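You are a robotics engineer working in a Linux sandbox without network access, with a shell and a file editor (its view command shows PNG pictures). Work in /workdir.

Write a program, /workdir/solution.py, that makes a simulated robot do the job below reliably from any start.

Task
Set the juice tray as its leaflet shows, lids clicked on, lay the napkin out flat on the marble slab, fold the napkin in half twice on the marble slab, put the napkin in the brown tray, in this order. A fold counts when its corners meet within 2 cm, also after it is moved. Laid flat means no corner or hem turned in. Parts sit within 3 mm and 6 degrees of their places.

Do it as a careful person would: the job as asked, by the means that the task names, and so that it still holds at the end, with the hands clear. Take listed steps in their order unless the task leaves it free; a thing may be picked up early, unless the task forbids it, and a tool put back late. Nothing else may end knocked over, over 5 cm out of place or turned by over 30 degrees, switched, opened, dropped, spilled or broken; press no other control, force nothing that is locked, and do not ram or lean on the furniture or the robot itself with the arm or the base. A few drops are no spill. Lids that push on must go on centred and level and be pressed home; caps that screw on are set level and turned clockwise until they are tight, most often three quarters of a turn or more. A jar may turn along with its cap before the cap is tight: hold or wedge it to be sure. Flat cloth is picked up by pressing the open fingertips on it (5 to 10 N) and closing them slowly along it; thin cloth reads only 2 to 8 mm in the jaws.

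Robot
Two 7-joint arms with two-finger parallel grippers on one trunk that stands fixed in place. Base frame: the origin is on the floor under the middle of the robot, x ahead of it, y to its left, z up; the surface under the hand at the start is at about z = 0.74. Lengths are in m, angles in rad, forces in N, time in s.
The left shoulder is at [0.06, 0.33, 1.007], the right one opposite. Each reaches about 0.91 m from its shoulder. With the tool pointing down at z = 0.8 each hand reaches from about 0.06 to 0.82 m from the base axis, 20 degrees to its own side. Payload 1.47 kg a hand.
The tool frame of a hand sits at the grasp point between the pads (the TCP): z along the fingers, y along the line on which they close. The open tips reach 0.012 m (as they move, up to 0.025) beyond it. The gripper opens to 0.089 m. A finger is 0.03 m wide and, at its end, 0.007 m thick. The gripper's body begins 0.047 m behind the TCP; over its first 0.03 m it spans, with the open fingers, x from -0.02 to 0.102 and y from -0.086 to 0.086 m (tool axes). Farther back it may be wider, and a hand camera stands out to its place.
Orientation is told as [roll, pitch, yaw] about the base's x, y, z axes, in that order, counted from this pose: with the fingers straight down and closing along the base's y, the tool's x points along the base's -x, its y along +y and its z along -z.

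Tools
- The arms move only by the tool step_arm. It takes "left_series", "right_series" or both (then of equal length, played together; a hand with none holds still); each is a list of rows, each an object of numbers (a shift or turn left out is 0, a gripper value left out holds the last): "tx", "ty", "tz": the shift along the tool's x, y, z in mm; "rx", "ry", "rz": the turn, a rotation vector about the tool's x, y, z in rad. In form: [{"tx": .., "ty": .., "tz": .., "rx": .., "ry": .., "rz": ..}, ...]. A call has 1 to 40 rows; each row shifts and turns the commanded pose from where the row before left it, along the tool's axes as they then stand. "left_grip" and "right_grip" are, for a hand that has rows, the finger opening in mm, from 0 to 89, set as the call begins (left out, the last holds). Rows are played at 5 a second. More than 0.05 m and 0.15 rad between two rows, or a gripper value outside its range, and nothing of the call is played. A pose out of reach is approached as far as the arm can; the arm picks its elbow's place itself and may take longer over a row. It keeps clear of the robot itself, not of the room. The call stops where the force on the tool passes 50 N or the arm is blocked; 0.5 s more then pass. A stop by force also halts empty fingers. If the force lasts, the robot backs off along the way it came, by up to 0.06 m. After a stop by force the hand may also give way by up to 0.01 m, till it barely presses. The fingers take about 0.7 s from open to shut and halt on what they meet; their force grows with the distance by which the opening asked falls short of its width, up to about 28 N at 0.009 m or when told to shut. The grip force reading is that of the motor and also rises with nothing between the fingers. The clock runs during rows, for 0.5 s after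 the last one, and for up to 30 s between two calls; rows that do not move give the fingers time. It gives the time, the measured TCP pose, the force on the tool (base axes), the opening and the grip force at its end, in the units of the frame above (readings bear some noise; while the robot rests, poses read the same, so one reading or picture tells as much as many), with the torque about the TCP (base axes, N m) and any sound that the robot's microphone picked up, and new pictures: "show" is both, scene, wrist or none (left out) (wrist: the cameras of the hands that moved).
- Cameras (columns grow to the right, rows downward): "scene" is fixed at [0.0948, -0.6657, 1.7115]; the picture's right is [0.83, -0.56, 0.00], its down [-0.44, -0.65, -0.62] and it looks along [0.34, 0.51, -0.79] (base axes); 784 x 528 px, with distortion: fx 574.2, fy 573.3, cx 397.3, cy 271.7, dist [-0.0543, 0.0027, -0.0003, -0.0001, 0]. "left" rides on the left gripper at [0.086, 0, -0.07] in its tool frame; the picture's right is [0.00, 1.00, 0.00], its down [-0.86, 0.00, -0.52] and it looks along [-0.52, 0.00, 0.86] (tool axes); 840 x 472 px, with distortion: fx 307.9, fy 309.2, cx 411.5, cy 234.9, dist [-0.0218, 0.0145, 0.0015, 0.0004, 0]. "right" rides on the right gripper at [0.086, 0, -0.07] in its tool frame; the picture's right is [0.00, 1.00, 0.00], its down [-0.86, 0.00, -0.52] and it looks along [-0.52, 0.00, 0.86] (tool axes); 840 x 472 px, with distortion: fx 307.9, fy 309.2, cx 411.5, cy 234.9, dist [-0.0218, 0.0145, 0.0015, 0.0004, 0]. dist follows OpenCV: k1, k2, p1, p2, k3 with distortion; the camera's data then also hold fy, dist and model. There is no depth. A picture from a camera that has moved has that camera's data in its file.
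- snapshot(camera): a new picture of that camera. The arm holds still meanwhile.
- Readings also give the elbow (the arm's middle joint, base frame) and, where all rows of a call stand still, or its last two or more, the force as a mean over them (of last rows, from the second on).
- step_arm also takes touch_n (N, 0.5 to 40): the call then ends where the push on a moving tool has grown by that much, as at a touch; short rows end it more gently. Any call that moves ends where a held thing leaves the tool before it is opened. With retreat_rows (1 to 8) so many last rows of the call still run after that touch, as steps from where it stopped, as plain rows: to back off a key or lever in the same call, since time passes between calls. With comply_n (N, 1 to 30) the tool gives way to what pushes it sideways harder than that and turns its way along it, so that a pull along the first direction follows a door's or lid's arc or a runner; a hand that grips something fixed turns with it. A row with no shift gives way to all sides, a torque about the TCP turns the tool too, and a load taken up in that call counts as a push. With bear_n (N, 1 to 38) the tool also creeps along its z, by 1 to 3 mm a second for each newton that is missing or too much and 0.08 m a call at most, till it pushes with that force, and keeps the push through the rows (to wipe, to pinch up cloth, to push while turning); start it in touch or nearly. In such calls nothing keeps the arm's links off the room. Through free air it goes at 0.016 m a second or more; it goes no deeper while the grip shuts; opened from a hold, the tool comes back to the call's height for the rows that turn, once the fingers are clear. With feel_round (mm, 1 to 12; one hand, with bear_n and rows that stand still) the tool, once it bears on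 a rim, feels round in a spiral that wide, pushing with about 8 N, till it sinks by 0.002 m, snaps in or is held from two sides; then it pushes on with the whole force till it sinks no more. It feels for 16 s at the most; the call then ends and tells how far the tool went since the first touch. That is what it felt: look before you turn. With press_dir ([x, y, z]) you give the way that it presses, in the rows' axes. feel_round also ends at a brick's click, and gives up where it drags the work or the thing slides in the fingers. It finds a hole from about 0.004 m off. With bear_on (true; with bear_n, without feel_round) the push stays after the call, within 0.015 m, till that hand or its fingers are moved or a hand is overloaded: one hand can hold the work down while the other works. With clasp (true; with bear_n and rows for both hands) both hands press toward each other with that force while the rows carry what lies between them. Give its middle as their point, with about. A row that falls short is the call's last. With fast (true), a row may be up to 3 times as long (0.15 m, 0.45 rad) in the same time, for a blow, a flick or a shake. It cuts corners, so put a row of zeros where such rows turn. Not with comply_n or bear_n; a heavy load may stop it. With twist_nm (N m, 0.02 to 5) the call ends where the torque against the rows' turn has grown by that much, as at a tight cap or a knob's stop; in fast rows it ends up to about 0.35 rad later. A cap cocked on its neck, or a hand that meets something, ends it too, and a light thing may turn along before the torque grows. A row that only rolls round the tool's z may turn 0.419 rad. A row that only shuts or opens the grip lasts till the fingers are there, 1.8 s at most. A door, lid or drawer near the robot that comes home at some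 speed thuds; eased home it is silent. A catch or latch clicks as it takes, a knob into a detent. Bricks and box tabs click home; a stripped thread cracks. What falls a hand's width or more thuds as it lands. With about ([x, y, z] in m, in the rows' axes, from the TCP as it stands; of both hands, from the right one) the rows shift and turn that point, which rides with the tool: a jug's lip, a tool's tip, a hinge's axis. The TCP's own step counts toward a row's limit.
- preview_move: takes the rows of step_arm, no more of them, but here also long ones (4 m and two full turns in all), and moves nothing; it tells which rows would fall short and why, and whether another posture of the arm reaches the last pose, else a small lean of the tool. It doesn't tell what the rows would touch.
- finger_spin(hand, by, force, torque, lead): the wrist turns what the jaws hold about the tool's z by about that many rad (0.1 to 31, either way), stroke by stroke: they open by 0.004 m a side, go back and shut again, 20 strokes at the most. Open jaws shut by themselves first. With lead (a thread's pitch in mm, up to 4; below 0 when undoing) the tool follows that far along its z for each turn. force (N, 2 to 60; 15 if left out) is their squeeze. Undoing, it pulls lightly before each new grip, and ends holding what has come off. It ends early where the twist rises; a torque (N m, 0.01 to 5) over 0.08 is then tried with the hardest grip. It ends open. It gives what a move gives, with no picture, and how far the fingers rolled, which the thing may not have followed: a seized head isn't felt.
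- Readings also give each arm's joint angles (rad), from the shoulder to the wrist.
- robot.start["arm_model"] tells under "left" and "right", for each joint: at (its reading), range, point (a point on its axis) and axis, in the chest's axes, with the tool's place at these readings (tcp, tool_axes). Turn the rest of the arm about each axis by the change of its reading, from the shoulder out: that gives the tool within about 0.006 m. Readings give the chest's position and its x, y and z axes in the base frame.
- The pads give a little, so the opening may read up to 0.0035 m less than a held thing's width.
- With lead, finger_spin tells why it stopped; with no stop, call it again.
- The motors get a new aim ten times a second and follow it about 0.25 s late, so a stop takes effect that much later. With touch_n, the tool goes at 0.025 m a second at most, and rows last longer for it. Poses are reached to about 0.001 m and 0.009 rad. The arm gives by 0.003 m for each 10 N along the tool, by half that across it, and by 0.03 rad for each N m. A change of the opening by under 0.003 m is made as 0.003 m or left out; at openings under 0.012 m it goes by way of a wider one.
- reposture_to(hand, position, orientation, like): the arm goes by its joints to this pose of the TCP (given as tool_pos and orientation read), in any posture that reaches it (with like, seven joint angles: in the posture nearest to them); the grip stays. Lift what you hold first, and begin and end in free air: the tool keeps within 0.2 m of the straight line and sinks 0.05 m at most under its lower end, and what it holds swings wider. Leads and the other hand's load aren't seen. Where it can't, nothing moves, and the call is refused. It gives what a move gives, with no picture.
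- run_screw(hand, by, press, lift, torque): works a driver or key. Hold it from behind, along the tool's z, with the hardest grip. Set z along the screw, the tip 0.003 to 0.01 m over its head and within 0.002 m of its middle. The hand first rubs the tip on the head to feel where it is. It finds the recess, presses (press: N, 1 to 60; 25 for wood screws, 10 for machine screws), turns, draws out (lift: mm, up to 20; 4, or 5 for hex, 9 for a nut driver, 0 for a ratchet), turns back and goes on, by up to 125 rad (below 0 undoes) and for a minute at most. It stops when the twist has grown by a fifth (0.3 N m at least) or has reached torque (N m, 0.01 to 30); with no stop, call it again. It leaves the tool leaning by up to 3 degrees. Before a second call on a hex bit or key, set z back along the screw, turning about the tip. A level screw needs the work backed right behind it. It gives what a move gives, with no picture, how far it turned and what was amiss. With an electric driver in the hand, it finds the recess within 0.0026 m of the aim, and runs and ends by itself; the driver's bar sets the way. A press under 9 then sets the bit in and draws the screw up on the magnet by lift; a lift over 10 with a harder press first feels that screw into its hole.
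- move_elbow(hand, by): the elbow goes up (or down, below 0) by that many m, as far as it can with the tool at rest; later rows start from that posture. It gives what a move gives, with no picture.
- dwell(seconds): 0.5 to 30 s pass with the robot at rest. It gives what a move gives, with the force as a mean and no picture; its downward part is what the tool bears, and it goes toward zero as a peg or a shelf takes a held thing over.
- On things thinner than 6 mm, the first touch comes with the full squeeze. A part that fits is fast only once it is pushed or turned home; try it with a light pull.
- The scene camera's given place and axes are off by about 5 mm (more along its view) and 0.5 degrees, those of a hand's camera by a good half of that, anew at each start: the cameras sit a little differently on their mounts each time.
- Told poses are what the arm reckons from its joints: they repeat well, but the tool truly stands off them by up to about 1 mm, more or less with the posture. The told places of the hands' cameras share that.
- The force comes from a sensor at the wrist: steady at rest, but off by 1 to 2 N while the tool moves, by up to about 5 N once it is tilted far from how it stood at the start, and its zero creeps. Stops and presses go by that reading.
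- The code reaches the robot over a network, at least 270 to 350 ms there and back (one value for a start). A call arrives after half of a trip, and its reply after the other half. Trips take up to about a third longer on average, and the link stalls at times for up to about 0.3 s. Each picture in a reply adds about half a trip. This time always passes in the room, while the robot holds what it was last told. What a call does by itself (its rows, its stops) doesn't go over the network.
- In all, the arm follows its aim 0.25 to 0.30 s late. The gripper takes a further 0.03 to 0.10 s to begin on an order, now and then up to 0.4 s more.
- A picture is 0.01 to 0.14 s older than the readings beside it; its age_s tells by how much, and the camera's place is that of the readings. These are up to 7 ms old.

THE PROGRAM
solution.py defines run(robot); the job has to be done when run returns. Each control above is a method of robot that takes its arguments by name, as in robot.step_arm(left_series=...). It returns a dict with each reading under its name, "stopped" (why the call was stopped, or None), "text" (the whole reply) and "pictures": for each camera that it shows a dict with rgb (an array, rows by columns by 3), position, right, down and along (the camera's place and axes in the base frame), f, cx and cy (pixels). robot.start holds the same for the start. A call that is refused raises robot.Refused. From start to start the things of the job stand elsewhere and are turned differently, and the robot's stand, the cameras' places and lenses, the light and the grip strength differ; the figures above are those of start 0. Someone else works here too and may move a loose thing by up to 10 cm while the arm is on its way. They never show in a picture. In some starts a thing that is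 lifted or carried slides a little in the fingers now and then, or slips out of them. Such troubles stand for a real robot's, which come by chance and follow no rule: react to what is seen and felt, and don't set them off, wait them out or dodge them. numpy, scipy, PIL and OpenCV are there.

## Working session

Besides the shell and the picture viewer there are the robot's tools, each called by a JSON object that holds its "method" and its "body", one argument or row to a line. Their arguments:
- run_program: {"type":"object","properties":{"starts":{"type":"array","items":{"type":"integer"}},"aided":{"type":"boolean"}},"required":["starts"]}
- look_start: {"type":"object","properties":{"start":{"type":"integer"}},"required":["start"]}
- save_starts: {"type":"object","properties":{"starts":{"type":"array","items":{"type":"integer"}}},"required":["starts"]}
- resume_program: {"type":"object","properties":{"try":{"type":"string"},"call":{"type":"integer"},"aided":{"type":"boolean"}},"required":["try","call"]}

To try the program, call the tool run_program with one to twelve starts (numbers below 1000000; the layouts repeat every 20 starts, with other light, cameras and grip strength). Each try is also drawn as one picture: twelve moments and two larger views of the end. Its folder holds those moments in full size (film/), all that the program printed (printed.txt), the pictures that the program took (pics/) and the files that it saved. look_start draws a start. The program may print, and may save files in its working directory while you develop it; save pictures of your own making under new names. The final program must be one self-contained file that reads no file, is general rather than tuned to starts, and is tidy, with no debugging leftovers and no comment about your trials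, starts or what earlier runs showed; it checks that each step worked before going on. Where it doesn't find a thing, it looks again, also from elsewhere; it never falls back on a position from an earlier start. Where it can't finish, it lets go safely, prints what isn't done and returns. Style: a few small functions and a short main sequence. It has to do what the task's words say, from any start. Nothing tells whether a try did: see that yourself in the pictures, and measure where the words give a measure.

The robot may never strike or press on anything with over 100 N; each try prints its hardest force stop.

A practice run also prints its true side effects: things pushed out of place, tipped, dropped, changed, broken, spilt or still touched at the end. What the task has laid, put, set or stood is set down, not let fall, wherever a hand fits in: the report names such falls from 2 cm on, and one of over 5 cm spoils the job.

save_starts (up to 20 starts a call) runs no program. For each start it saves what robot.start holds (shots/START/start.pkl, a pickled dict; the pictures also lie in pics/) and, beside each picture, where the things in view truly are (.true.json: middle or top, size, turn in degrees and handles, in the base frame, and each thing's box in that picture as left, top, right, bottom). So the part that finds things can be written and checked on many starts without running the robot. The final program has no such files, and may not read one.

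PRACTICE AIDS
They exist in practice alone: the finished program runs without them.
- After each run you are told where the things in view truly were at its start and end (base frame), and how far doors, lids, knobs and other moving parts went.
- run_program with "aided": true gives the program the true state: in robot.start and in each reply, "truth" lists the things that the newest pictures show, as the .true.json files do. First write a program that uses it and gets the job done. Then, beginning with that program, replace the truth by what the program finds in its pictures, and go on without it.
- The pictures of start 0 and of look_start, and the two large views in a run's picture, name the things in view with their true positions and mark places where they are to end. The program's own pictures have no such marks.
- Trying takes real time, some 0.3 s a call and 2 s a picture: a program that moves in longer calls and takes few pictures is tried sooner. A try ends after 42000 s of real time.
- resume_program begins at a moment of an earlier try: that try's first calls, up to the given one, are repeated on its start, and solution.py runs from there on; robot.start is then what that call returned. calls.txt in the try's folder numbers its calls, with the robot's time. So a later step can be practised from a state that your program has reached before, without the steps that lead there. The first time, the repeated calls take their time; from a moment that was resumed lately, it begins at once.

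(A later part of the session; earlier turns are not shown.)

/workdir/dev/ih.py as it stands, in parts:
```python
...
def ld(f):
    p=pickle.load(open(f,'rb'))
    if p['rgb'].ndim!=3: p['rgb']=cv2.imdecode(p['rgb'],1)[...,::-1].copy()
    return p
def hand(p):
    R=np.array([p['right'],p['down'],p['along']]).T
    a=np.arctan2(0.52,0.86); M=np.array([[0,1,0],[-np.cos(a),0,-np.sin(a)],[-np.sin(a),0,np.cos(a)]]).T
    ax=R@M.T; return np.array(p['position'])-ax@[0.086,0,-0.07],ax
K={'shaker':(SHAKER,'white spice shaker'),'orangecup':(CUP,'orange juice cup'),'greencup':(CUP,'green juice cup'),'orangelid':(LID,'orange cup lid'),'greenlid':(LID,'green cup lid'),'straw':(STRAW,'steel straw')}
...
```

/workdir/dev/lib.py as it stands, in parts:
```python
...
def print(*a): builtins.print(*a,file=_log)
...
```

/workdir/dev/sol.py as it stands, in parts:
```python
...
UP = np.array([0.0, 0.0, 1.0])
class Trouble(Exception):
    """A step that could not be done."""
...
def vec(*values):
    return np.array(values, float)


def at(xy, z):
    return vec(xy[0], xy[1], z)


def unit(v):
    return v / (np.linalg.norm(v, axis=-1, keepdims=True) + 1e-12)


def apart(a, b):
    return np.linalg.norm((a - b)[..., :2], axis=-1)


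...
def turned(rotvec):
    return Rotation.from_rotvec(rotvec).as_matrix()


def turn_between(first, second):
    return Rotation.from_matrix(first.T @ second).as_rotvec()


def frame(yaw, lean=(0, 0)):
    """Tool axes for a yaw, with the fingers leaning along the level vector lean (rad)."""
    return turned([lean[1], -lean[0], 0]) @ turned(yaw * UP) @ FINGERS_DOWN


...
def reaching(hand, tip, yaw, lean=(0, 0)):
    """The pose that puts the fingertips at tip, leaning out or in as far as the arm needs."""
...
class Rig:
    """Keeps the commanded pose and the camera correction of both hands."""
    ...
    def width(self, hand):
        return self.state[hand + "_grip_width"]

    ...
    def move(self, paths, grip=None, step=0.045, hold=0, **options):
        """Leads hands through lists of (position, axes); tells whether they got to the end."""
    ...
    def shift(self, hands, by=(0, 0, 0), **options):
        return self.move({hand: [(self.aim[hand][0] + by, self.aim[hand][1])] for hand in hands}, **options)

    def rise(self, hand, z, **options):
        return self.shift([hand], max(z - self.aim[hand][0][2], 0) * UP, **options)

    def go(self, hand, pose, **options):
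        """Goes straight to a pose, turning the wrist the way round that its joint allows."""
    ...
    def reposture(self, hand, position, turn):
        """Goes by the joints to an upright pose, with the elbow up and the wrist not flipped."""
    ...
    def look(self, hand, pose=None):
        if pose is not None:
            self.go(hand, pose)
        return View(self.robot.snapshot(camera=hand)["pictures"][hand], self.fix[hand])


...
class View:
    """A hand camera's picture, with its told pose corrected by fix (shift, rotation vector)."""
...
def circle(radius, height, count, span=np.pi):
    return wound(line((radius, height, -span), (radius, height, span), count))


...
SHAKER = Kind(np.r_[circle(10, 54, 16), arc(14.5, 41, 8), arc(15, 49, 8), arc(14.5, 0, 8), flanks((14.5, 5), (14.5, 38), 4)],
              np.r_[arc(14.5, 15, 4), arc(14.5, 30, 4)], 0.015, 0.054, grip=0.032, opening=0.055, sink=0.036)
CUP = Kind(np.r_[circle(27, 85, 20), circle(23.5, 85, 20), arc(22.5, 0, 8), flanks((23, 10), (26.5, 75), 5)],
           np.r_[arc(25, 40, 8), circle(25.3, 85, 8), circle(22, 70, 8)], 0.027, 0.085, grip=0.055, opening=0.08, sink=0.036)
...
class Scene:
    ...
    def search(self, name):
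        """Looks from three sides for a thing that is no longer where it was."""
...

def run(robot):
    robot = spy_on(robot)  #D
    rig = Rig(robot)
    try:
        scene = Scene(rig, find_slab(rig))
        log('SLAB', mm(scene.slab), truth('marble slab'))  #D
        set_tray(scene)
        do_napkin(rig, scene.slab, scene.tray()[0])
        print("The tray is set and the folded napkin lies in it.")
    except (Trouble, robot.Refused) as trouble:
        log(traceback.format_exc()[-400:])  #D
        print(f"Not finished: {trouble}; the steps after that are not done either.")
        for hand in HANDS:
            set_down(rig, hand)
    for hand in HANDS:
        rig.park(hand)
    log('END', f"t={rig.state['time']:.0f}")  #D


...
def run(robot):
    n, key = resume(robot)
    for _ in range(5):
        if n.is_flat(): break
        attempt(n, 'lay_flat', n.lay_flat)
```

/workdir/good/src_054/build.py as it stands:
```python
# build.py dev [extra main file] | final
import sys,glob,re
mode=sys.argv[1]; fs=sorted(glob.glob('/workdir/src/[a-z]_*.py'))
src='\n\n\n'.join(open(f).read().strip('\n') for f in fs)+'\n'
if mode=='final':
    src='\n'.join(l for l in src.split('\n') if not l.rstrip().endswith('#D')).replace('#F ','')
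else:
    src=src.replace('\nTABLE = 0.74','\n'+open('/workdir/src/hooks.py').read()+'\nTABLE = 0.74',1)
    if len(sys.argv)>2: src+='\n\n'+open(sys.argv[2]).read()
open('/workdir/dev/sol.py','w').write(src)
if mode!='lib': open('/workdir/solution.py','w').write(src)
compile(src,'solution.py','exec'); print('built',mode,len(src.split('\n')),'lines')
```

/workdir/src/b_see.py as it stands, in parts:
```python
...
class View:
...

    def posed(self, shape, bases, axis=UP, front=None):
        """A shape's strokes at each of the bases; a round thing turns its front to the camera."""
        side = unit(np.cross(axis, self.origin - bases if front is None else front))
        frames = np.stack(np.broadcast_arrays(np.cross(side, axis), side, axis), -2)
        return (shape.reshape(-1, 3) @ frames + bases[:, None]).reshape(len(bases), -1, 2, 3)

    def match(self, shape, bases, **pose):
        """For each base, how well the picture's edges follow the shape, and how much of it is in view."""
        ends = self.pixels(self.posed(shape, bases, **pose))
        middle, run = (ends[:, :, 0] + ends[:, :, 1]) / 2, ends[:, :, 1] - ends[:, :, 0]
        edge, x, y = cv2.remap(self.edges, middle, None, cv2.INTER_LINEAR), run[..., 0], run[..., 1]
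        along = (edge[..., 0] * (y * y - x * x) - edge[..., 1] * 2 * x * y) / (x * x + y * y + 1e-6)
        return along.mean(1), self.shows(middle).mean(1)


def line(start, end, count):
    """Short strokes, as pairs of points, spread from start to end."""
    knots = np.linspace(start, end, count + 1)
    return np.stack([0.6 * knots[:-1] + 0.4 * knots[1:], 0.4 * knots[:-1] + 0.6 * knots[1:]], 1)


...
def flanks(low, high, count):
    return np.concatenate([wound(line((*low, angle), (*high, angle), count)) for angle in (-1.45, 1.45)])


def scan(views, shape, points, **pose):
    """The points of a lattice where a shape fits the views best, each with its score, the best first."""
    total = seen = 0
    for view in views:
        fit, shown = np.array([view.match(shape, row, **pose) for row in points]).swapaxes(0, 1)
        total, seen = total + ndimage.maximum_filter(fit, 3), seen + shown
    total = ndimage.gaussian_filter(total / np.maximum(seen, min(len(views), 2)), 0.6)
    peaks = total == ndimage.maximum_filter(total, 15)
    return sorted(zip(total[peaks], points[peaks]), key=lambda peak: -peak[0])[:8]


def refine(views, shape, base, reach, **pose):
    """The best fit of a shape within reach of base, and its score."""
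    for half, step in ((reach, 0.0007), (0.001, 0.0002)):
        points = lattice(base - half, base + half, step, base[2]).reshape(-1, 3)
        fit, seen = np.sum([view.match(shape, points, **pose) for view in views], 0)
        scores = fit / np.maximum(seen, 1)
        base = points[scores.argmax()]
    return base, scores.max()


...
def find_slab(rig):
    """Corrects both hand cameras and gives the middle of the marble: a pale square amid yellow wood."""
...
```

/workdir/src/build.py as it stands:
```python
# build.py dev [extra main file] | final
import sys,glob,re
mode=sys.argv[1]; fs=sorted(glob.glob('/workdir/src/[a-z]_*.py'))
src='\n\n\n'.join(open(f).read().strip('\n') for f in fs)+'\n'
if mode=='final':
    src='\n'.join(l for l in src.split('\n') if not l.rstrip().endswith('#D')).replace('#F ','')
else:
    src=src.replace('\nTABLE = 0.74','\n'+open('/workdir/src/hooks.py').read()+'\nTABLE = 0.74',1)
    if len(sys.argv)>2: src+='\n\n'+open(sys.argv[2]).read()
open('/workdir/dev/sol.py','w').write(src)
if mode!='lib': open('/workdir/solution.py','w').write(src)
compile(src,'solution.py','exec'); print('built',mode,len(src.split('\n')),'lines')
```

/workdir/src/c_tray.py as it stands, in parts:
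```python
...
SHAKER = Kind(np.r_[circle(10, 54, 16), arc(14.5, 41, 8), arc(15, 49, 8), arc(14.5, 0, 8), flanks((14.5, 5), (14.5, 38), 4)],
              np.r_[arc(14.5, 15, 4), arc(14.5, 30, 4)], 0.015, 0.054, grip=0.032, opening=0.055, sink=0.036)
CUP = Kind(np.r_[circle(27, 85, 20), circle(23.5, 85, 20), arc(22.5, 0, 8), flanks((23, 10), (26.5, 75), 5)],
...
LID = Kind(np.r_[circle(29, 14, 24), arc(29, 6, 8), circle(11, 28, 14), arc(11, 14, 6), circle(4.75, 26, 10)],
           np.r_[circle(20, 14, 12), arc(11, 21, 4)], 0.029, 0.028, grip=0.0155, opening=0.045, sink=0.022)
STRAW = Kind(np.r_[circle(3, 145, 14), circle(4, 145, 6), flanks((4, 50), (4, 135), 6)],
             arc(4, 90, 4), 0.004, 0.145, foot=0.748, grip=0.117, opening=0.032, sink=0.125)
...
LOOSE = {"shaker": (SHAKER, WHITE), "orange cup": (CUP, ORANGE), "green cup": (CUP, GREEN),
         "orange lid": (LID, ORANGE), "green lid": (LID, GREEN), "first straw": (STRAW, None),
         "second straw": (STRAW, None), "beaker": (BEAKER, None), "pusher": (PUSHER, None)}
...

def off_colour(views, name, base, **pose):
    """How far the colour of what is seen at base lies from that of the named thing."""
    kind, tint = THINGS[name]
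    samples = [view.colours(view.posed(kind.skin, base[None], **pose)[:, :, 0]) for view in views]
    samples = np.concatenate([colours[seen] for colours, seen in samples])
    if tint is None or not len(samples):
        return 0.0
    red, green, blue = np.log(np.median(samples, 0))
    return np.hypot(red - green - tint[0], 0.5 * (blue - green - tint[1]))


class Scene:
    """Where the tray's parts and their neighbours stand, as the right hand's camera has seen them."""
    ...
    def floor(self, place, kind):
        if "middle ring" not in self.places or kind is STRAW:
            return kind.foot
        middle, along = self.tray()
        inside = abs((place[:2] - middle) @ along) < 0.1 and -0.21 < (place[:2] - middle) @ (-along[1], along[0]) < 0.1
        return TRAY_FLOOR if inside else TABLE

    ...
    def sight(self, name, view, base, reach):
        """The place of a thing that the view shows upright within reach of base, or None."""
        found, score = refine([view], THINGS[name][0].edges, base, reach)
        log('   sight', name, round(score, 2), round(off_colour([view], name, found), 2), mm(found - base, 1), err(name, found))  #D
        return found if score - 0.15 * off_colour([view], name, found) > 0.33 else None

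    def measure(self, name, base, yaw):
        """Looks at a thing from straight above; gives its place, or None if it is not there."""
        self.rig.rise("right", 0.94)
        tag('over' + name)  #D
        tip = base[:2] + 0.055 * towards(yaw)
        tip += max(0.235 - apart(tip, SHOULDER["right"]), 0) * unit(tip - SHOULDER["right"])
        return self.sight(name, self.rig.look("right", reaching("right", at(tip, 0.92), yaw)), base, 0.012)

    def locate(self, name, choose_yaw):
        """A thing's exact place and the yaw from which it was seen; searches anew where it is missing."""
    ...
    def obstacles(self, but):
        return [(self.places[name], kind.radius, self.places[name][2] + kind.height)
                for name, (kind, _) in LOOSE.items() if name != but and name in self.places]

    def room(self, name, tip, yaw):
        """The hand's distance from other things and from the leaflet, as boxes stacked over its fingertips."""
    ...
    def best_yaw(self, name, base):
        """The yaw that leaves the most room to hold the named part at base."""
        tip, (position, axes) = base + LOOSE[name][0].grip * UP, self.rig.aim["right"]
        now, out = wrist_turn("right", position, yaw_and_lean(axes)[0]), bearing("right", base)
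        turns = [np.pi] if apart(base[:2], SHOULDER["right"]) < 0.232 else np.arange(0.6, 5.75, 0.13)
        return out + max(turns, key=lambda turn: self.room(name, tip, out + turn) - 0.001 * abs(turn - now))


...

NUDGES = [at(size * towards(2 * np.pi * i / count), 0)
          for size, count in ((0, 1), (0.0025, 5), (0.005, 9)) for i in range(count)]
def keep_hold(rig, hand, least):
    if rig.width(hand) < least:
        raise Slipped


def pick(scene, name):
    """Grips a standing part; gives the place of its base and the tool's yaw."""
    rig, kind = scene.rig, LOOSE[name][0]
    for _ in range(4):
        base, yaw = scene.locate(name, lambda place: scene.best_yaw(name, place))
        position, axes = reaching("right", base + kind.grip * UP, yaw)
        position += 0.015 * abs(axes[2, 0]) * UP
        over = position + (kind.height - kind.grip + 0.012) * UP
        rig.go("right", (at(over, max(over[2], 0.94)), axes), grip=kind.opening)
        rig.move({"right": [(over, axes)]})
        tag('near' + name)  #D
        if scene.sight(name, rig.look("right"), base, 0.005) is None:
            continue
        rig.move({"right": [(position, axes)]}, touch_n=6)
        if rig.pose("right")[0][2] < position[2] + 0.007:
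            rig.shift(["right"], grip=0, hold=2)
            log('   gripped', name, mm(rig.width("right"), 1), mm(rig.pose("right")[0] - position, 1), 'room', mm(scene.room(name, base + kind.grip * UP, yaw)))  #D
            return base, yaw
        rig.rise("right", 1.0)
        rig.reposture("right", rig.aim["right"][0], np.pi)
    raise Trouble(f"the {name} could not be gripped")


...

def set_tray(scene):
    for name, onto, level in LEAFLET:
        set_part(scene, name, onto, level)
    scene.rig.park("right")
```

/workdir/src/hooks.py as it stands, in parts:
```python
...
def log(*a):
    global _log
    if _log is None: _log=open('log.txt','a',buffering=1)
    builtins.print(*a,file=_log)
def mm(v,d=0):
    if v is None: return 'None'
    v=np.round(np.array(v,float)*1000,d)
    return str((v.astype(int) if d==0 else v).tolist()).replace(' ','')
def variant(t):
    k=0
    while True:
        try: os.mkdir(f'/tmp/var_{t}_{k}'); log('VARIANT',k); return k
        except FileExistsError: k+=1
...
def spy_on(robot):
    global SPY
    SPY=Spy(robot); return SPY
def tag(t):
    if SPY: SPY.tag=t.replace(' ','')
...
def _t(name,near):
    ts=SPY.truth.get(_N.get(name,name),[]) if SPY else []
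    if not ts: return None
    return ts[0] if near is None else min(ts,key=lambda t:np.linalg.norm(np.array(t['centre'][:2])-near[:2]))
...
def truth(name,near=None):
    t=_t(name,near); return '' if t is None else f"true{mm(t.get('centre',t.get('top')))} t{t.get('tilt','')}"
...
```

```bash
cd /workdir && python - <<'E'
p='src/c_tray.py'; s=open(p).read()
a=s.index('def pick(scene, name):'); b=s.index('def set_tray(scene):')
new='''class Hold:
    """A part between the right hand's fingers: its base in the tool's frame and its pitch about the closing line."""

    def __init__(self, rig, name, base, axis=UP):
        position, axes = rig.pose("right")
        x, _, z = axis @ axes
        self.rig, self.name, self.kind = rig, name, LOOSE[name][0]
        self.base, self.pitch = (base - position) @ axes * (1, 0, 1), np.arctan2(x, -z)
        base, axis = position + axes @ self.base, axes @ unit(vec(x, 0, z))
        tag('got' + name)  #D
        self.bias = (refine([rig.look("right")], self.kind.edges, base, 0.003, axis)[0] - base) @ axes

    def check(self):
        """Sees whether the part has slid along the fingers or pivoted between them."""
        keep_hold(self.rig, "right", 0.004)
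        tag('held' + self.name)  #D
        view, (position, axes) = self.rig.look("right"), self.rig.pose("right")
        slide, pivot = (grid.reshape(-1, 1) for grid in np.meshgrid(np.arange(-32, 53) / 2000, np.arange(-25, 26) / 70))
        spin = Rotation.from_rotvec(pivot * (0, -1, 0))
        axis = spin.apply((np.sin(self.pitch), 0, -np.cos(self.pitch)))
        bases = PAD + spin.apply(self.base - PAD) - slide * axis
        fit = view.match(self.kind.edges, position + (bases + self.bias) @ axes.T, axis @ axes.T)[0]
        best = (fit - 0.08 * (slide != 0)[:, 0] - 0.08 * (pivot != 0)[:, 0]).argmax()
        self.base, self.pitch = bases[best], self.pitch + pivot[best, 0]
        log('   held', self.name, 'slide', mm(slide[best, 0], 1), 'pivot', round(pivot[best, 0], 2), 'fit', np.round([fit[best], fit[(slide == 0)[:, 0] & (pivot == 0)[:, 0]][0], fit.max()], 2), 'bias', mm(self.bias, 1), in_truth(self))  #D

    def seat(self, goal, yaw):
        """The hand's pose that stands the part upright at goal."""
        axes = frame(yaw) @ turned((0, self.pitch, 0))
        return goal - axes @ self.base, axes


def pick(scene, name):
    """Grips a standing part; gives the hold, the place of its base and the tool's yaw."""
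    rig, kind = scene.rig, LOOSE[name][0]
    for _ in range(4):
        base, yaw = scene.locate(name, lambda place: scene.best_yaw(name, place))
        position, axes = reaching("right", base + kind.grip * UP, yaw)
        position += 0.015 * abs(axes[2, 0]) * UP
        over = position + (kind.height - kind.grip + 0.012) * UP
        rig.go("right", (at(over, max(over[2], 0.94)), axes), grip=kind.opening)
        rig.move({"right": [(over, axes)]})
        tag('near' + name)  #D
        if scene.sight(name, rig.look("right"), base, 0.005) is None:
            continue
        rig.move({"right": [(position, axes)]}, touch_n=6)
        if rig.pose("right")[0][2] < position[2] + 0.007:
            rig.shift(["right"], grip=0, hold=2)
            log('   gripped', name, mm(rig.width("right"), 1), mm(rig.pose("right")[0] - position, 1), 'room', mm(scene.room(name, base + kind.grip * UP, yaw)))  #D
            return Hold(rig, name, base), base, yaw
        rig.rise("right", 1.0)
        rig.reposture("right", rig.aim["right"][0], np.pi)
    raise Trouble(f"the {name} could not be gripped")


def carry(scene, hold, goal, yaw):
    """Carries a part, as low as is safe, till it hangs over its goal."""
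    rig, kind, start, seat = scene.rig, hold.kind, scene.rig.pose("right"), hold.seat(goal, yaw)
    hang = seat[0][2] - goal[2]
    level = max(goal[2] + kind.sink, 0.81 if kind is STRAW else 0.782) + hang
    for place, radius, top in scene.obstacles(hold.name):
        gap = apart(np.linspace(start[0], goal, 30), place).min() - radius
        level = max(level, top + (0.02 + hang if gap < kind.radius + 0.012 else 0.005 if gap < 0.075 else
                                  -0.035 if gap < 0.14 else -1))
    for pose in ((at(start[0], level), start[1]), (at(seat[0], level), seat[1]), (seat[0] + kind.sink * UP, seat[1])):
        keep_hold(rig, "right", 0.004)
        inject(rig, hold, pose)  #D
        rig.go("right", pose, step=0.025)


def lower(hold, goal, yaw):
    """Lowers a part till it rests, giving way where it lands on a slope; gives its height over goal."""
    rig, kind = hold.rig, hold.kind
    rig.rise("right", hold.seat(goal, yaw)[0][2] + kind.sink, step=0.025)
    hold.check()
    position, axes = hold.seat(goal, yaw)
    rig.move({"right": [(position + kind.sink * UP, axes)]}, step=0.025)
    for give_way in (True, False):
        rig.shift(["right"], (position[2] - 0.012 - rig.aim["right"][0][2]) * UP, touch_n=4, step=0.005)
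        keep_hold(rig, "right", 0.004)
        height = rig.pose("right")[0][2] - position[2]
        log('   down', mm(rig.pose("right")[0] - position, 1), rig.force("right"))  #D
        if height < 0.004 or kind is LID or not give_way:
            return height
        rig.shift(["right"], hold=10, bear_n=8, comply_n=1.5)


def click_on(rig, height, snaps):
    """Feels a lid off the cup's rim, then presses ever harder till it is heard to snap; tells whether it did."""
    if height > 0.0035:
        rig.shift(["right"], hold=2, bear_n=8, feel_round=5)
    for force in (12, 24, 38):
        if rig.snaps == snaps:
            rig.shift(["right"], hold=8, bear_n=force, comply_n=2)
    rig.shift(["right"], hold=6, bear_n=2)
    return rig.snaps > snaps


def fit_in(hold, goal, yaw):
    """Seats a part, tapping round its place till it clicks or sinks; tells whether it is home."""
    snaps = hold.rig.snaps
    for nudge in NUDGES:
        height = lower(hold, goal + nudge, yaw)
        if click_on(hold.rig, height, snaps) if hold.kind is LID else height < 0.004:
            return True
    return False


def set_part(scene, name, onto, level):
    """Puts one part in its place and checks that it sits there; one that will not go in is put back."""
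    rig, kind, found = scene.rig, LOOSE[name][0], None
    for _ in range(5):
        if found is None:
            target, yaw = scene.locate(onto, lambda place: scene.best_yaw(name, at(place, level)))
        goal, home = at(target, level), False
        hold, base, first_yaw = pick(scene, name)
        try:
            carry(scene, hold, goal, yaw)
            home = fit_in(hold, goal, yaw)
            if not home:
                carry(scene, hold, base, first_yaw)
                lower(hold, base, first_yaw)
        except Slipped:
            log('   SLIPPED', name, mm(rig.pose("right")[0]))  #D
            print(f"The {name} slipped out of the fingers.")
        let_go = rig.pose("right")[0]
        rig.shift(["right"], grip=max(rig.width("right"), 2 * kind.radius * (kind is not LID)) + 0.02, hold=1)
        found = scene.measure(name, goal, yaw) if apart(let_go, goal) < 0.03 else None
        scene.places[name] = at(let_go, scene.floor(let_go, kind)) if found is None else found
        log('   SET', name, home, None if found is None else mm((found - target)[:2], 1), truth(name, goal))  #D
        if home and found is not None and apart(found, goal) < 0.008:
            scene.set.append(name)
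            return
    raise Trouble(f"the {name} does not sit in its place")


'''
s=s[:a]+new+s[b:]
s=s.replace('''NUDGES = [''','''PAD = vec(0, 0, 0.012)            # the middle of the pads' grip, in the tool's frame
NUDGES = [''')
s=s.replace("0.015, 0.054, grip=0.032,","0.015, 0.054, grip=0.026,")
s=s.replace("def off_colour(views, name, base, **pose):","def off_colour(views, name, base, axis=UP):").replace("view.posed(kind.skin, base[None], **pose)","view.posed(kind.skin, base[None], axis)")
s=s.replace("flanks((4, 50), (4, 135), 6)]","flanks((4, 50), (4, 135), 6)]")
open(p,'w').write(s)
p='src/b_see.py'; s=open(p).read()
s=s.replace("def posed(self, shape, bases, axis=UP, front=None):","def posed(self, shape, bases, axis):").replace("self.origin - bases if front is None else front","self.origin - bases")
s=s.replace("def match(self, shape, bases, **pose):","def match(self, shape, bases, axis=UP):").replace("self.posed(shape, bases, **pose)","self.posed(shape, bases, axis)")
s=s.replace("def scan(views, shape, points, **pose):","def scan(views, shape, points):").replace("view.match(shape, row, **pose)","view.match(shape, row)")
s=s.replace("def refine(views, shape, base, reach, **pose):","def refine(views, shape, base, reach, axis=UP):").replace("view.match(shape, points, **pose)","view.match(shape, points, axis)")
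open(p,'w').write(s)
p='src/hooks.py'; s=open(p).read()
s+='''def in_truth(h):
    p,ax=h.rig.pose('right'); t=_t(h.name,p)
    if t is None: return ''
    c=h.base+h.kind.height/2*vec(np.sin(h.pitch),0,-np.cos(h.pitch))
    return f"cerr{mm(c-(np.array(t['centre'])-p)@ax)} t{t.get('tilt')}"
FAULTS={}
def inject(rig,h,pose):
    """dev faults: FAULTS[name]=[(leg, kind, size)]"""
    h.leg=getattr(h,'leg',-1)+1; f=FAULTS.get(h.name)
    if not f or f[0][0]!=h.leg: return
    _,k,v=f.pop(0); log('   FAULT',k,v); w=rig.width('right'); p,ax=rig.aim['right']
    if k=='drop':
        rig.go('right',(p+v*(pose[0]-p),ax@turned(v*turn_between(ax,pose[1]))),step=0.025); rig.shift(['right'],grip=w+0.02,hold=1); rig.shift(['right'],0.03*UP); rig.shift(['right'],grip=0,hold=2); raise Slipped
    rig.shift(['right'],grip=w+0.008,hold=1)
    if k=='slide': rig.shift(['right'],v*UP)
    if k=='pitch': a2=ax@turned((0,v,0)); rig.move({'right':[(p+ax@PAD-a2@PAD,a2)]})
    rig.shift(['right'],grip=0,hold=2); rig.shift(['right'],0.01*UP)
    if k=='pitch': rig.move({'right':[(p+0.015*UP,ax)]})
'''
open(p,'w').write(s)
open('dev/x_t.py','w').write('''def run(robot):
    robot = spy_on(robot); rig = Rig(robot); k = variant('t57'); r = np.random.default_rng(k)
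    for name in list(LOOSE)[:7]:
        c = r.integers(3); lid = 'lid' in name
        if c == 1: FAULTS[name] = [(0, 'slide', round(r.uniform(0.004, 0.008 if lid else 0.016), 3))]
        if c == 2 and 'straw' not in name: FAULTS[name] = [(0, 'pitch', round(r.choice([-1, 1]) * r.uniform(0.06, 0.2), 2))]
    try:
        scene = Scene(rig, find_slab(rig)); set_tray(scene)
    except Trouble: log(traceback.format_exc()[-300:])
''')
E
python src/build.py dev dev/x_t.py
```

```text
built dev 1281 lines
```

{"method": "run_program", "body": {
  "starts": [65,71,44,19,31,4],
  "aided": true
}}

```text
start 65: the program ran to its end; ended at 593 s after 345 calls; force stops 0; side effects: none; picture: runs/057_start65/film.png
truly, at the start (base frame, m): white spice shaker middle [0.465, -0.314, 0.767], turned 37.0 degrees; green juice cup middle [0.388, 0.086, 0.783], turned -8.0 degrees; steel straw middle [0.527, -0.324, 0.82], turned -87.0 degrees; orange juice cup middle [0.345, -0.016, 0.782], turned 60.0 degrees; steel straw middle [0.571, -0.321, 0.82], turned -87.0 degrees; green cup lid middle [0.356, -0.298, 0.754], turned 89.0 degrees; orange cup lid middle [0.373, -0.116, 0.754], turned -103.0 degrees; napkin middle [0.665, 0.306, 0.759], its own corners [[0.735, 0.372, 0.741], [0.776, 0.311, 0.741], [0.656, 0.164, 0.776], [0.558, 0.367, 0.741]], 39% lying open; marble slab top [0.465, 0.275, 0.74], turned -90.0 degrees; brown tray top [0.545, -0.035, 0.746], turned -90.0 degrees; brown tray middle [0.545, -0.09, 0.751], turned -90.0 degrees; steel straw holder middle [0.549, -0.322, 0.762], turned -87.0 degrees; black pulp beaker middle [0.355, -0.372, 0.767], turned -90.0 degrees; green pusher middle [0.52, -0.41, 0.781], turned -90.0 degrees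; green froth sieve middle [0.44, -0.405, 0.752], turned -90.0 degrees; clear shot beaker middle [0.355, -0.457, 0.767], turned -90.0 degrees
truly, at the end (base frame, m): white spice shaker middle [0.537, -0.194, 0.773], turned 43.0 degrees; green juice cup middle [0.603, -0.196, 0.788], turned -45.0 degrees; steel straw middle [0.472, -0.191, 0.823], turned 71.0 degrees; orange juice cup middle [0.471, -0.191, 0.788], turned 119.0 degrees; steel straw middle [0.602, -0.196, 0.822], turned -73.0 degrees; green cup lid middle [0.603, -0.196, 0.839], turned 143.0 degrees; orange cup lid middle [0.471, -0.191, 0.839], turned -120.0 degrees; napkin middle [0.665, 0.306, 0.759], its own corners [[0.735, 0.372, 0.741], [0.776, 0.311, 0.741], [0.656, 0.164, 0.776], [0.558, 0.367, 0.741]], 39% lying open; marble slab top [0.465, 0.275, 0.74], turned -90.0 degrees; brown tray top [0.541, -0.036, 0.746], turned -91.0 degrees; clear shot beaker middle [0.355, -0.457, 0.767], turned -90.0 degrees; clear juicing bowl middle [0.38, -0.6, 0.767], turned -90.0 degrees; black pulp beaker middle [0.355, -0.372, 0.767], turned -90.0 degrees; orange shaft seal middle [0.455, -0.485, 0.746], turned -90.0 degrees; green froth sieve middle [0.44, -0.405, 0.752], turned -90.0 degrees; green pusher middle [0.52, -0.41, 0.781], turned -90.0 degrees

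start 71: the program ran to its end; ended at 485 s after 260 calls; force stops 0; side effects: none; picture: runs/057_start71/film.png
truly, at the start (base frame, m): white spice shaker middle [0.728, -0.39, 0.767], turned -52.0 degrees; green juice cup middle [0.361, -0.05, 0.782], turned -85.0 degrees; steel straw middle [0.497, -0.417, 0.82], turned -94.0 degrees; orange juice cup middle [0.378, -0.154, 0.782], turned 97.0 degrees; steel straw middle [0.541, -0.419, 0.82], turned -94.0 degrees; green cup lid middle [0.378, -0.333, 0.754], turned 15.0 degrees; orange cup lid middle [0.353, -0.236, 0.754], turned 167.0 degrees; napkin middle [0.641, 0.227, 0.759], its own corners [[0.735, 0.262, 0.742], [0.711, 0.163, 0.741], [0.564, 0.111, 0.784], [0.581, 0.319, 0.741]], 38% lying open; marble slab top [0.465, 0.175, 0.74], turned -90.0 degrees; brown tray top [0.545, -0.135, 0.746], turned -90.0 degrees; steel straw holder middle [0.519, -0.418, 0.762], turned -94.0 degrees; brown tray middle [0.545, -0.19, 0.751], turned -90.0 degrees; green pusher middle [0.52, -0.51, 0.781], turned -90.0 degrees; black pulp beaker middle [0.355, -0.472, 0.767], turned -90.0 degrees; green froth sieve middle [0.44, -0.505, 0.752], turned -90.0 degrees; red feed hopper middle [0.615, -0.525, 0.76], turned -90.0 degrees
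truly, at the end (base frame, m): white spice shaker middle [0.545, -0.291, 0.773], turned 84.0 degrees; green juice cup middle [0.61, -0.291, 0.788], turned -122.0 degrees; steel straw middle [0.609, -0.29, 0.823], turned -75.0 degrees; orange juice cup middle [0.479, -0.29, 0.788], turned 23.0 degrees; steel straw middle [0.478, -0.29, 0.822], turned -85.0 degrees; green cup lid middle [0.61, -0.291, 0.839], turned 163.0 degrees; orange cup lid middle [0.479, -0.29, 0.839], turned 76.0 degrees; napkin middle [0.641, 0.227, 0.759], its own corners [[0.735, 0.262, 0.742], [0.711, 0.163, 0.741], [0.564, 0.111, 0.784], [0.581, 0.319, 0.741]], 38% lying open; marble slab top [0.465, 0.175, 0.74], turned -90.0 degrees; brown tray top [0.545, -0.135, 0.746], turned -90.0 degrees; clear shot beaker middle [0.355, -0.557, 0.767], turned -90.0 degrees; black pulp beaker middle [0.355, -0.472, 0.767], turned -90.0 degrees; green froth sieve middle [0.44, -0.505, 0.752], turned -90.0 degrees; orange shaft seal middle [0.455, -0.585, 0.746], turned -90.0 degrees; green pusher middle [0.52, -0.51, 0.781], turned -90.0 degrees; clear juicing bowl middle [0.38, -0.7, 0.767], turned -90.0 degrees

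start 44: the program ran to its end; ended at 532 s after 267 calls; force stops 0; side effects: none; picture: runs/057_start44/film.png
truly, at the start (base frame, m): white spice shaker middle [0.335, -0.13, 0.767], turned -156.0 degrees; green juice cup middle [0.336, 0.022, 0.782], turned 125.0 degrees; steel straw middle [0.505, -0.371, 0.82], turned -63.0 degrees; orange juice cup middle [0.308, -0.255, 0.782], turned 179.0 degrees; steel straw middle [0.544, -0.351, 0.82], turned -63.0 degrees; green cup lid middle [0.352, -0.345, 0.754], turned -109.0 degrees; orange cup lid middle [0.385, -0.253, 0.754], turned -102.0 degrees; napkin middle [0.6, 0.241, 0.759], its own corners [[0.69, 0.269, 0.758], [0.707, 0.205, 0.741], [0.58, 0.111, 0.756], [0.558, 0.313, 0.761]], 34% lying open; marble slab top [0.465, 0.225, 0.74], turned -90.0 degrees; brown tray top [0.545, -0.085, 0.746], turned -90.0 degrees; brown tray middle [0.545, -0.14, 0.751], turned -90.0 degrees; steel straw holder middle [0.525, -0.361, 0.762], turned -63.0 degrees; black pulp beaker middle [0.355, -0.422, 0.767], turned -90.0 degrees; green pusher middle [0.52, -0.46, 0.781], turned -90.0 degrees; green froth sieve middle [0.44, -0.455, 0.752], turned -90.0 degrees; clear shot beaker middle [0.355, -0.507, 0.767], turned -90.0 degrees
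truly, at the end (base frame, m): white spice shaker middle [0.545, -0.241, 0.773], turned 170.0 degrees; green juice cup middle [0.613, -0.24, 0.788], turned 84.0 degrees; steel straw middle [0.613, -0.241, 0.822], turned -48.0 degrees; orange juice cup middle [0.48, -0.242, 0.788], turned -174.0 degrees; steel straw middle [0.48, -0.243, 0.822], turned -85.0 degrees; green cup lid middle [0.613, -0.24, 0.839], turned 44.0 degrees; orange cup lid middle [0.48, -0.242, 0.839], turned 107.0 degrees; napkin middle [0.6, 0.241, 0.759], its own corners [[0.69, 0.269, 0.758], [0.707, 0.205, 0.741], [0.58, 0.111, 0.756], [0.558, 0.313, 0.761]], 34% lying open; marble slab top [0.465, 0.225, 0.74], turned -90.0 degrees; brown tray top [0.546, -0.084, 0.746], turned -90.0 degrees; clear shot beaker middle [0.355, -0.507, 0.767], turned -90.0 degrees; black pulp beaker middle [0.355, -0.422, 0.767], turned -90.0 degrees; clear juicing bowl middle [0.38, -0.65, 0.767], turned -90.0 degrees; green froth sieve middle [0.44, -0.455, 0.752], turned -90.0 degrees; orange shaft seal middle [0.455, -0.535, 0.746], turned -90.0 degrees; green pusher middle [0.52, -0.46, 0.781], turned -90.0 degrees

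start 19: the program ran to its end; ended at 471 s after 255 calls; force stops 0; side effects: none; picture: runs/057_start19/film.png
truly, at the start (base frame, m): white spice shaker middle [0.657, -0.392, 0.767], turned 47.0 degrees; green juice cup middle [0.288, 0.044, 0.783], turned 173.0 degrees; steel straw middle [0.436, -0.344, 0.82], turned -123.0 degrees; orange juice cup middle [0.318, -0.083, 0.782], turned -126.0 degrees; steel straw middle [0.473, -0.368, 0.82], turned -123.0 degrees; green cup lid middle [0.315, -0.275, 0.754], turned -97.0 degrees; orange cup lid middle [0.285, -0.178, 0.754], turned -14.0 degrees; napkin middle [0.655, 0.256, 0.756], its own corners [[0.75, 0.292, 0.743], [0.753, 0.236, 0.743], [0.624, 0.116, 0.779], [0.561, 0.333, 0.741]], 39% lying open; marble slab top [0.415, 0.225, 0.74], turned -90.0 degrees; brown tray top [0.495, -0.085, 0.746], turned -90.0 degrees; brown tray middle [0.495, -0.14, 0.751], turned -90.0 degrees; steel straw holder middle [0.455, -0.356, 0.762], turned -123.0 degrees; green pusher middle [0.47, -0.46, 0.781], turned -90.0 degrees; black pulp beaker middle [0.305, -0.422, 0.767], turned -90.0 degrees; green froth sieve middle [0.39, -0.455, 0.752], turned -90.0 degrees; leaflet middle [0.758, -0.136, 0.873], turned -92.0 degrees
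truly, at the end (base frame, m): white spice shaker middle [0.495, -0.242, 0.773], turned -143.0 degrees; green juice cup middle [0.561, -0.242, 0.788], turned 124.0 degrees; steel straw middle [0.561, -0.242, 0.822], turned -89.0 degrees; orange juice cup middle [0.428, -0.241, 0.788], turned -156.0 degrees; steel straw middle [0.429, -0.24, 0.822], turned -134.0 degrees; green cup lid middle [0.561, -0.242, 0.839], turned 1.0 degrees; orange cup lid middle [0.428, -0.241, 0.839], turned -103.0 degrees; napkin middle [0.655, 0.256, 0.756], its own corners [[0.75, 0.292, 0.743], [0.753, 0.236, 0.743], [0.624, 0.116, 0.779], [0.561, 0.333, 0.741]], 39% lying open; marble slab top [0.415, 0.225, 0.74], turned -90.0 degrees; brown tray top [0.495, -0.085, 0.746], turned -90.0 degrees; clear shot beaker middle [0.305, -0.507, 0.767], turned -90.0 degrees; black pulp beaker middle [0.305, -0.422, 0.767], turned -90.0 degrees; green froth sieve middle [0.39, -0.455, 0.752], turned -90.0 degrees; orange shaft seal middle [0.405, -0.535, 0.746], turned -90.0 degrees; green pusher middle [0.47, -0.46, 0.781], turned -90.0 degrees; clear juicing bowl middle [0.33, -0.65, 0.767], turned -90.0 degrees

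start 31: the program ran to its end; ended at 417 s after 237 calls; force stops 0; side effects: none; picture: runs/057_start31/film.png
truly, at the start (base frame, m): white spice shaker middle [0.728, -0.39, 0.767], turned -52.0 degrees; green juice cup middle [0.361, -0.05, 0.782], turned -85.0 degrees; steel straw middle [0.497, -0.417, 0.82], turned -94.0 degrees; orange juice cup middle [0.378, -0.154, 0.782], turned 97.0 degrees; steel straw middle [0.541, -0.419, 0.82], turned -94.0 degrees; green cup lid middle [0.378, -0.333, 0.754], turned 15.0 degrees; orange cup lid middle [0.353, -0.236, 0.754], turned 167.0 degrees; napkin middle [0.641, 0.227, 0.759], its own corners [[0.735, 0.262, 0.742], [0.711, 0.163, 0.741], [0.564, 0.111, 0.784], [0.581, 0.319, 0.741]], 38% lying open; marble slab top [0.465, 0.175, 0.74], turned -90.0 degrees; brown tray top [0.545, -0.135, 0.746], turned -90.0 degrees; brown tray middle [0.545, -0.19, 0.751], turned -90.0 degrees; steel straw holder middle [0.519, -0.418, 0.762], turned -94.0 degrees; black pulp beaker middle [0.355, -0.472, 0.767], turned -90.0 degrees; green froth sieve middle [0.44, -0.505, 0.752], turned -90.0 degrees; green pusher middle [0.52, -0.51, 0.781], turned -90.0 degrees; clear shot beaker middle [0.355, -0.557, 0.767], turned -90.0 degrees
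truly, at the end (base frame, m): white spice shaker middle [0.542, -0.292, 0.773], turned 85.0 degrees; green juice cup middle [0.609, -0.291, 0.788], turned -123.0 degrees; steel straw middle [0.609, -0.291, 0.823], turned -79.0 degrees; orange juice cup middle [0.476, -0.292, 0.788], turned 36.0 degrees; steel straw middle [0.475, -0.292, 0.823], turned -84.0 degrees; green cup lid middle [0.609, -0.291, 0.839], turned 164.0 degrees; orange cup lid middle [0.476, -0.292, 0.839], turned 67.0 degrees; napkin middle [0.641, 0.227, 0.759], its own corners [[0.735, 0.262, 0.742], [0.711, 0.163, 0.741], [0.564, 0.111, 0.784], [0.581, 0.319, 0.741]], 38% lying open; marble slab top [0.465, 0.175, 0.74], turned -90.0 degrees; brown tray top [0.544, -0.135, 0.746], turned -90.0 degrees; clear shot beaker middle [0.355, -0.557, 0.767], turned -90.0 degrees; black pulp beaker middle [0.355, -0.472, 0.767], turned -90.0 degrees; green froth sieve middle [0.44, -0.505, 0.752], turned -90.0 degrees; orange shaft seal middle [0.455, -0.585, 0.746], turned -90.0 degrees; green pusher middle [0.52, -0.51, 0.781], turned -90.0 degrees; clear juicing bowl middle [0.38, -0.7, 0.767], turned -90.0 degrees

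start 4: the program ran to its end; ended at 562 s after 274 calls; force stops 0; side effects: none; picture: runs/057_start4/film.png
truly, at the start (base frame, m): white spice shaker middle [0.335, -0.13, 0.767], turned -156.0 degrees; green juice cup middle [0.336, 0.022, 0.782], turned 125.0 degrees; steel straw middle [0.505, -0.371, 0.82], turned -63.0 degrees; orange juice cup middle [0.308, -0.255, 0.782], turned 179.0 degrees; steel straw middle [0.544, -0.351, 0.82], turned -63.0 degrees; green cup lid middle [0.352, -0.345, 0.754], turned -109.0 degrees; orange cup lid middle [0.385, -0.253, 0.754], turned -102.0 degrees; napkin middle [0.6, 0.241, 0.759], its own corners [[0.69, 0.269, 0.758], [0.707, 0.205, 0.741], [0.58, 0.111, 0.756], [0.558, 0.313, 0.761]], 34% lying open; marble slab top [0.465, 0.225, 0.74], turned -90.0 degrees; brown tray top [0.545, -0.085, 0.746], turned -90.0 degrees; clear juicing bowl middle [0.38, -0.65, 0.767], turned -90.0 degrees; clear shot beaker middle [0.355, -0.507, 0.767], turned -90.0 degrees; orange shaft seal middle [0.455, -0.535, 0.746], turned -90.0 degrees; white wiper cage middle [0.37, -0.805, 0.771], turned -70.0 degrees; black pulp beaker middle [0.355, -0.422, 0.767], turned -90.0 degrees; green froth sieve middle [0.44, -0.455, 0.752], turned -90.0 degrees
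truly, at the end (base frame, m): white spice shaker middle [0.548, -0.241, 0.773], turned 169.0 degrees; green juice cup middle [0.614, -0.24, 0.788], turned 82.0 degrees; steel straw middle [0.48, -0.243, 0.823], turned -94.0 degrees; orange juice cup middle [0.481, -0.242, 0.788], turned -180.0 degrees; steel straw middle [0.614, -0.24, 0.823], turned -51.0 degrees; green cup lid middle [0.614, -0.24, 0.839], turned -18.0 degrees; orange cup lid middle [0.481, -0.242, 0.839], turned 106.0 degrees; napkin middle [0.6, 0.241, 0.759], its own corners [[0.69, 0.269, 0.758], [0.707, 0.205, 0.741], [0.58, 0.111, 0.756], [0.558, 0.313, 0.761]], 34% lying open; marble slab top [0.465, 0.225, 0.74], turned -90.0 degrees; brown tray top [0.547, -0.085, 0.746], turned -90.0 degrees; clear shot beaker middle [0.355, -0.507, 0.767], turned -90.0 degrees; black pulp beaker middle [0.355, -0.422, 0.767], turned -90.0 degrees; clear juicing bowl middle [0.38, -0.65, 0.767], turned -90.0 degrees; green froth sieve middle [0.44, -0.455, 0.752], turned -90.0 degrees; orange shaft seal middle [0.455, -0.535, 0.746], turned -90.0 degrees; green pusher middle [0.52, -0.46, 0.781], turned -90.0 degrees
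```

```bash
cd /workdir; cat > dev/hd.py <<'E'
# hd.py RUN [starts]: faults, in-hand estimates and landings per part
import sys,glob,re
for d in sorted(glob.glob(f'/workdir/runs/{sys.argv[1]}_start*'),key=lambda d:int(d.split('start')[1])):
    if sys.argv[2:] and d.split('start')[1] not in sys.argv[2:]: continue
    o=''
    for l in open(d+'/log.txt'):
        p=l.split()
        if 'gripped' in l and '[' in l: o+='\n  '+''.join(w[0] for w in p[1:3] if w.isalpha())
        elif 'FAULT' in l: o+=f' F:{p[1][0]}{p[2]}'
        elif l.startswith('   held'):
            m=re.search(r'slide (\S+) pivot (\S+) fit \[(.*?)\] bias \S+ ?(?:cerr(\S+) t(\d+))?',l); f=[float(x) for x in m[3].split()]
            if float(m[1]) or float(m[2]) or 'F:' in o[-9:]: o+=f' <s{m[1]} p{m[2]} +{f[0]-f[1]:.2f} e{m[4]} t{m[5]}>'
        elif l.startswith('   down'): o+=' %d'%round(float(re.search(r',([-\d.]+)\]',l)[1]))
        elif 'SLIPPED' in l and ':w' not in l: o+=' SLIP'
        elif 'SET ' in l and 'False' in l: o+=' NO'
        elif l.startswith('NOTE') and 'EDGE' not in o: o+=l[4:].rstrip()
        elif 'EDGE' in l: break
    print(d.split('start')[1],' |'.join(x.strip()[:330] for x in o.split('\n')))
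E
python dev/hd.py 057
```

```text
4  |s F:p-0.09 <s-1.0 p-0.07 +0.28 e[0,0,-1] t5> 1 |oc 0 |gc F:p0.07 <s0.0 p0.09 +0.19 e[-2,-1,-1] t4> 0 |ol F:s0.006 <s0.0 p0.0 +0.00 e[3,0,-6] t0> 12 <s0.0 p0.2 +0.13 e[1,0,-1] t9> 8 <s0.0 p0.33 +0.26 e[0,-1,-2] t1> 12 11 13 11 |gl F:s0.005 <s2.5 p0.0 +0.14 e[-1,0,-3] t0> 4 |fs F:s0.013 <s11.0 p0.0 +0.17 e[0,0,-2] t0> 1 |ss 0
19  |s F:s0.015 <s24.0 p0.0 +0.24 e[-1,1,5] t0> 3 |oc F:s0.006 <s7.0 p0.0 +0.42 e[1,0,1] t0> -1 |gc F:p0.1 <s3.5 p0.17 +0.19 e[-1,1,2] t5> 9 8 8 8 6 -3 |ol F:p-0.18 <s0.0 p0.0 +0.00 e[0,0,-1] t10> 6 |gl <s3.5 p0.0 +0.18 e[-1,0,4] t0> 3 <s-2.0 p0.0 +0.10 e[-1,0,3] t1> 4 |fs F:s0.011 <s10.5 p0.0 +0.42 e[3,0,0] t0> 1 |ss <s7.0 p0.0 +0.36 e[0,0,1] t0> 101 -1
31  |s F:p-0.1 <s-3.0 p-0.06 +0.21 e[2,0,-3] t6> 4 3 |oc F:s0.005 <s0.0 p0.0 +0.00 e[0,0,2] t0> -2 |gc F:p-0.16 <s0.0 p-0.1 +0.10 e[-3,1,0] t9> 9 0 |ol F:s0.005 <s3.0 p0.0 +0.11 e[1,0,-2] t0> 3 |gl F:p-0.1 <s-4.0 p0.0 +0.13 e[1,1,-4] t6> 7 |fs <s-0.5 p0.0 +0.11 e[-2,0,0] t0> 0 |ss F:s0.011 <s9.5 p0.0 +0.12 e[-1,1,-1] t0> 1
44  |s F:p0.17 <s-5.0 p0.17 +0.22 e[2,1,-3] t10> 4 |oc F:s0.007 <s6.5 p0.0 +0.50 e[-2,1,-1] t0> 0 |gc F:s0.005 <s4.0 p0.0 +0.10 e[-1,1,-1] t0> 1 |ol <s0.0 p0.34 +0.10 e[-3,1,-1] t0> 7 6 <s0.0 p-0.11 +0.09 e[-2,1,1] t13> 4 |gl F:s0.006 <s0.0 p0.0 +0.00 e[1,1,-7] t0> 12 |fs 0 |ss <s0.0 p-0.04 +0.08 e[1,0,0] t0> 103 102 <s0.0 p0.1 +0.25 e[-2,1,1] t6> 0
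65  |s F:p0.1 <s-7.5 p0.11 +0.38 e[3,1,-8] t6> 18 8 8 8 15 8 15 7 <s0.0 p0.04 +0.09 e[3,1,-7] t1> 15 7 16 14 <s-1.0 p0.0 +0.22 e[4,1,-8] t0> 18 18 <s0.5 p0.0 +0.10 e[3,1,-8] t0> 17 18 <s-1.5 p0.0 +0.15 e[3,1,-8] t0> 19 19 19 19 <s1.0 p0.03 +0.24 e[3,1,-7] t1> 16 8 <s-1.0 p0.0 +0.08 e[3,1,-8] t0> 16 9 <s1.5 p0.0 +0.13 e[2,2,-7] t1> 16 |s 0 |oc 0 |gc -1 |ol 1 |gl 1 |fs <s4.5 p0.0 +0.29 e[-2,-1,5] t0> 99 99 <s0.0 p-0.11 +0.19 e[4,-1,4] t2> 98 99 <s-1.0 p0.0 +0.12 e[4,-2,4] t5> 99 99 97 -4 |ss 0
71  |s F:p0.13 <s0.0 p0.1 +0.10 e[-1,0,2] t8> -1 |oc F:p0.07 <s0.0 p0.13 +0.13 e[1,0,-1] t4> 10 0 |gc F:s0.009 <s8.5 p0.0 +0.48 e[2,0,0] t0> 1 |ol F:s0.007 <s0.0 p0.0 +0.00 e[2,0,-7] t0> 9 |gl F:s0.007 <s12.5 p0.0 +0.15 e[-2,0,6] t0> 0 <s-12.5 p0.0 +0.12 e[-1,0,1] t1> 5 |fs 0 |ss <s0.0 p-0.03 +0.10 e[1,0,0] t0> 103 103 <s0.0 p0.04 +0.14 e[1,0,1] t4> 0
```

```bash
cd /workdir/dev && cat > hs.py <<'E'
# data set of (got, first held) picture pairs of runs with truth
from ih import *
import re
def pairs(runs=('057',)):
    out=[]
    for run in runs:
      for d in sorted(glob.glob(f'/workdir/runs/{run}_*')):
        L=open(d+'/log.txt').read(); fix=np.array(eval(re.findall(r'mount (\[.*?\])',L)[-1]))/1000
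        fs=sorted(glob.glob(d+'/p*.pkl')); blocks=re.split(r'\n   gripped ',L)[1:]
        for (i,f),blk in zip([(i,f) for i,f in enumerate(fs) if '_got' in f],blocks):
            if i+1>=len(fs) or '_held' not in fs[i+1]: continue
            k=[k for k in K if k in f.split('/')[-1]][0]; kind,tn=K[k]; ps=[ld(f),ld(fs[i+1])]; poses=[hand(p) for p in ps]
            ts=[min([t for t in p['truth'] if t['name']==tn],key=lambda t:apart(np.array(t['centre']),po[0])) for p,po in zip(ps,poses)]
            cs=[(np.array(t['centre'])-po[0])@po[1] for t,po in zip(ts,poses)]
            m=re.search(r'FAULT (\w+) (\S+)',blk)
            out.append(dict(id=d.split('start')[1]+k,kind=kind,views=[View(p,fix) for p in ps],poses=poses,z=kind.foot,cs=cs,pitch=float(m[2]) if m and m[1]=='pitch' else 0.,slide=float(m[2]) if m and m[1]=='slide' else 0.))
    return out
GROUPS={'s':[(10,54,3.14),(14.5,41,1.25),(15,49,1.25),(14.5,0,1.25)],'c':[(27,85,3.14),(23.5,85,3.14),(22.5,0,1.25)],
 'l':[(29,14,1.3),(29,6,1.25),(11,28,3.14),(11,14,1.0),(4.75,26,3.14)],'w':[(3,145,3.14),(4,145,3.14)]}
if __name__=='__main__':
  P=pairs()
  for key,kind in zip('sclw',(SHAKER,CUP,LID,STRAW)):
    Q=[q for q in P if q['kind'] is kind]; G=[list(g) for g in GROUPS[key]]
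    for it in range(3):
        shape=np.concatenate([circle(r,h,16,sp) for r,h,sp in G]); B=[]
        for q in Q:
            pos,ax=q['poses'][0]; b0=at(pos+ax[:,2]*(pos[2]-q['z'])*0,q['z'])+0.0
            b0=pos+ax@((at(pos+ax@q['cs'][0],q['z'])-pos)@ax*(1,0,1))
            B.append(refine([q['views'][0]],shape,b0,0.003)); q['b']=B[-1][0]; q['off']=(q['b']-b0)@ax
        for g in G:
            best=max((np.mean([q['views'][0].match(circle(g[0]+dr,g[1]+dh,16,g[2]),q['b'][None])[0][0] for q in Q]),dr,dh) for dr in np.arange(-1,1.1,0.25) for dh in np.arange(-2,2.1,0.5))
            g[0]+=best[1]; g[1]+=best[2]; g[3:]=[]; q['s']=0
            if it==2: print(key,g,round(best[0],2),end='; ')
    print('\n   scores',np.round([b[1] for b in B],2),'off',mm(np.std([q['off'] for q in Q],0),1),mm(np.mean([q['off'] for q in Q],0),1))
E
python hs.py
```

```text
s [10.0, 53.5, 3.14] 0.71; s [14.75, 42.0, 1.25] 0.47; s [14.75, 49.5, 1.25] 0.54; s [15.0, 0.0, 1.25] 0.75; 
   scores [0.8  0.77 0.42 0.55 0.49 0.48 0.8 ] off [1.9,0.3,0.0] [0.2,0.1,0.0]
c [27.0, 85.0, 3.14] 0.6; c [23.75, 85.0, 3.14] 0.83; c [22.75, 1.0, 1.25] 0.47; 
   scores [0.67 0.5  0.63 0.65 0.68 0.64 0.69 0.69 0.66 0.6  0.52 0.66] off [1.4,0.4,0.0] [0.4,0.3,0.0]
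l [28.75, 13.5, 1.3] 0.64; l [29.0, 6.0, 1.25] 0.72; l [10.75, 28.0, 3.14] 0.54; l [11.0, 14.0, 1.0] 0.47; l [4.75, 26.0, 3.14] 0.74; 
   scores [0.56 0.73 0.62 0.69 0.66 0.47 0.62 0.58 0.68 0.64 0.61 0.6 ] off [1.4,0.3,0.0] [1.1,0.1,0.0]
w [2.75, 145.0, 3.14] 0.87; w [2.75, 145.0, 3.14] 0.87; 
   scores [0.87 0.85 0.91 0.87 0.87 0.83 0.87 0.91 0.87 0.83 0.89 0.92] off [1.6,0.4,0.0] [-0.2,0.1,-0.0]
```

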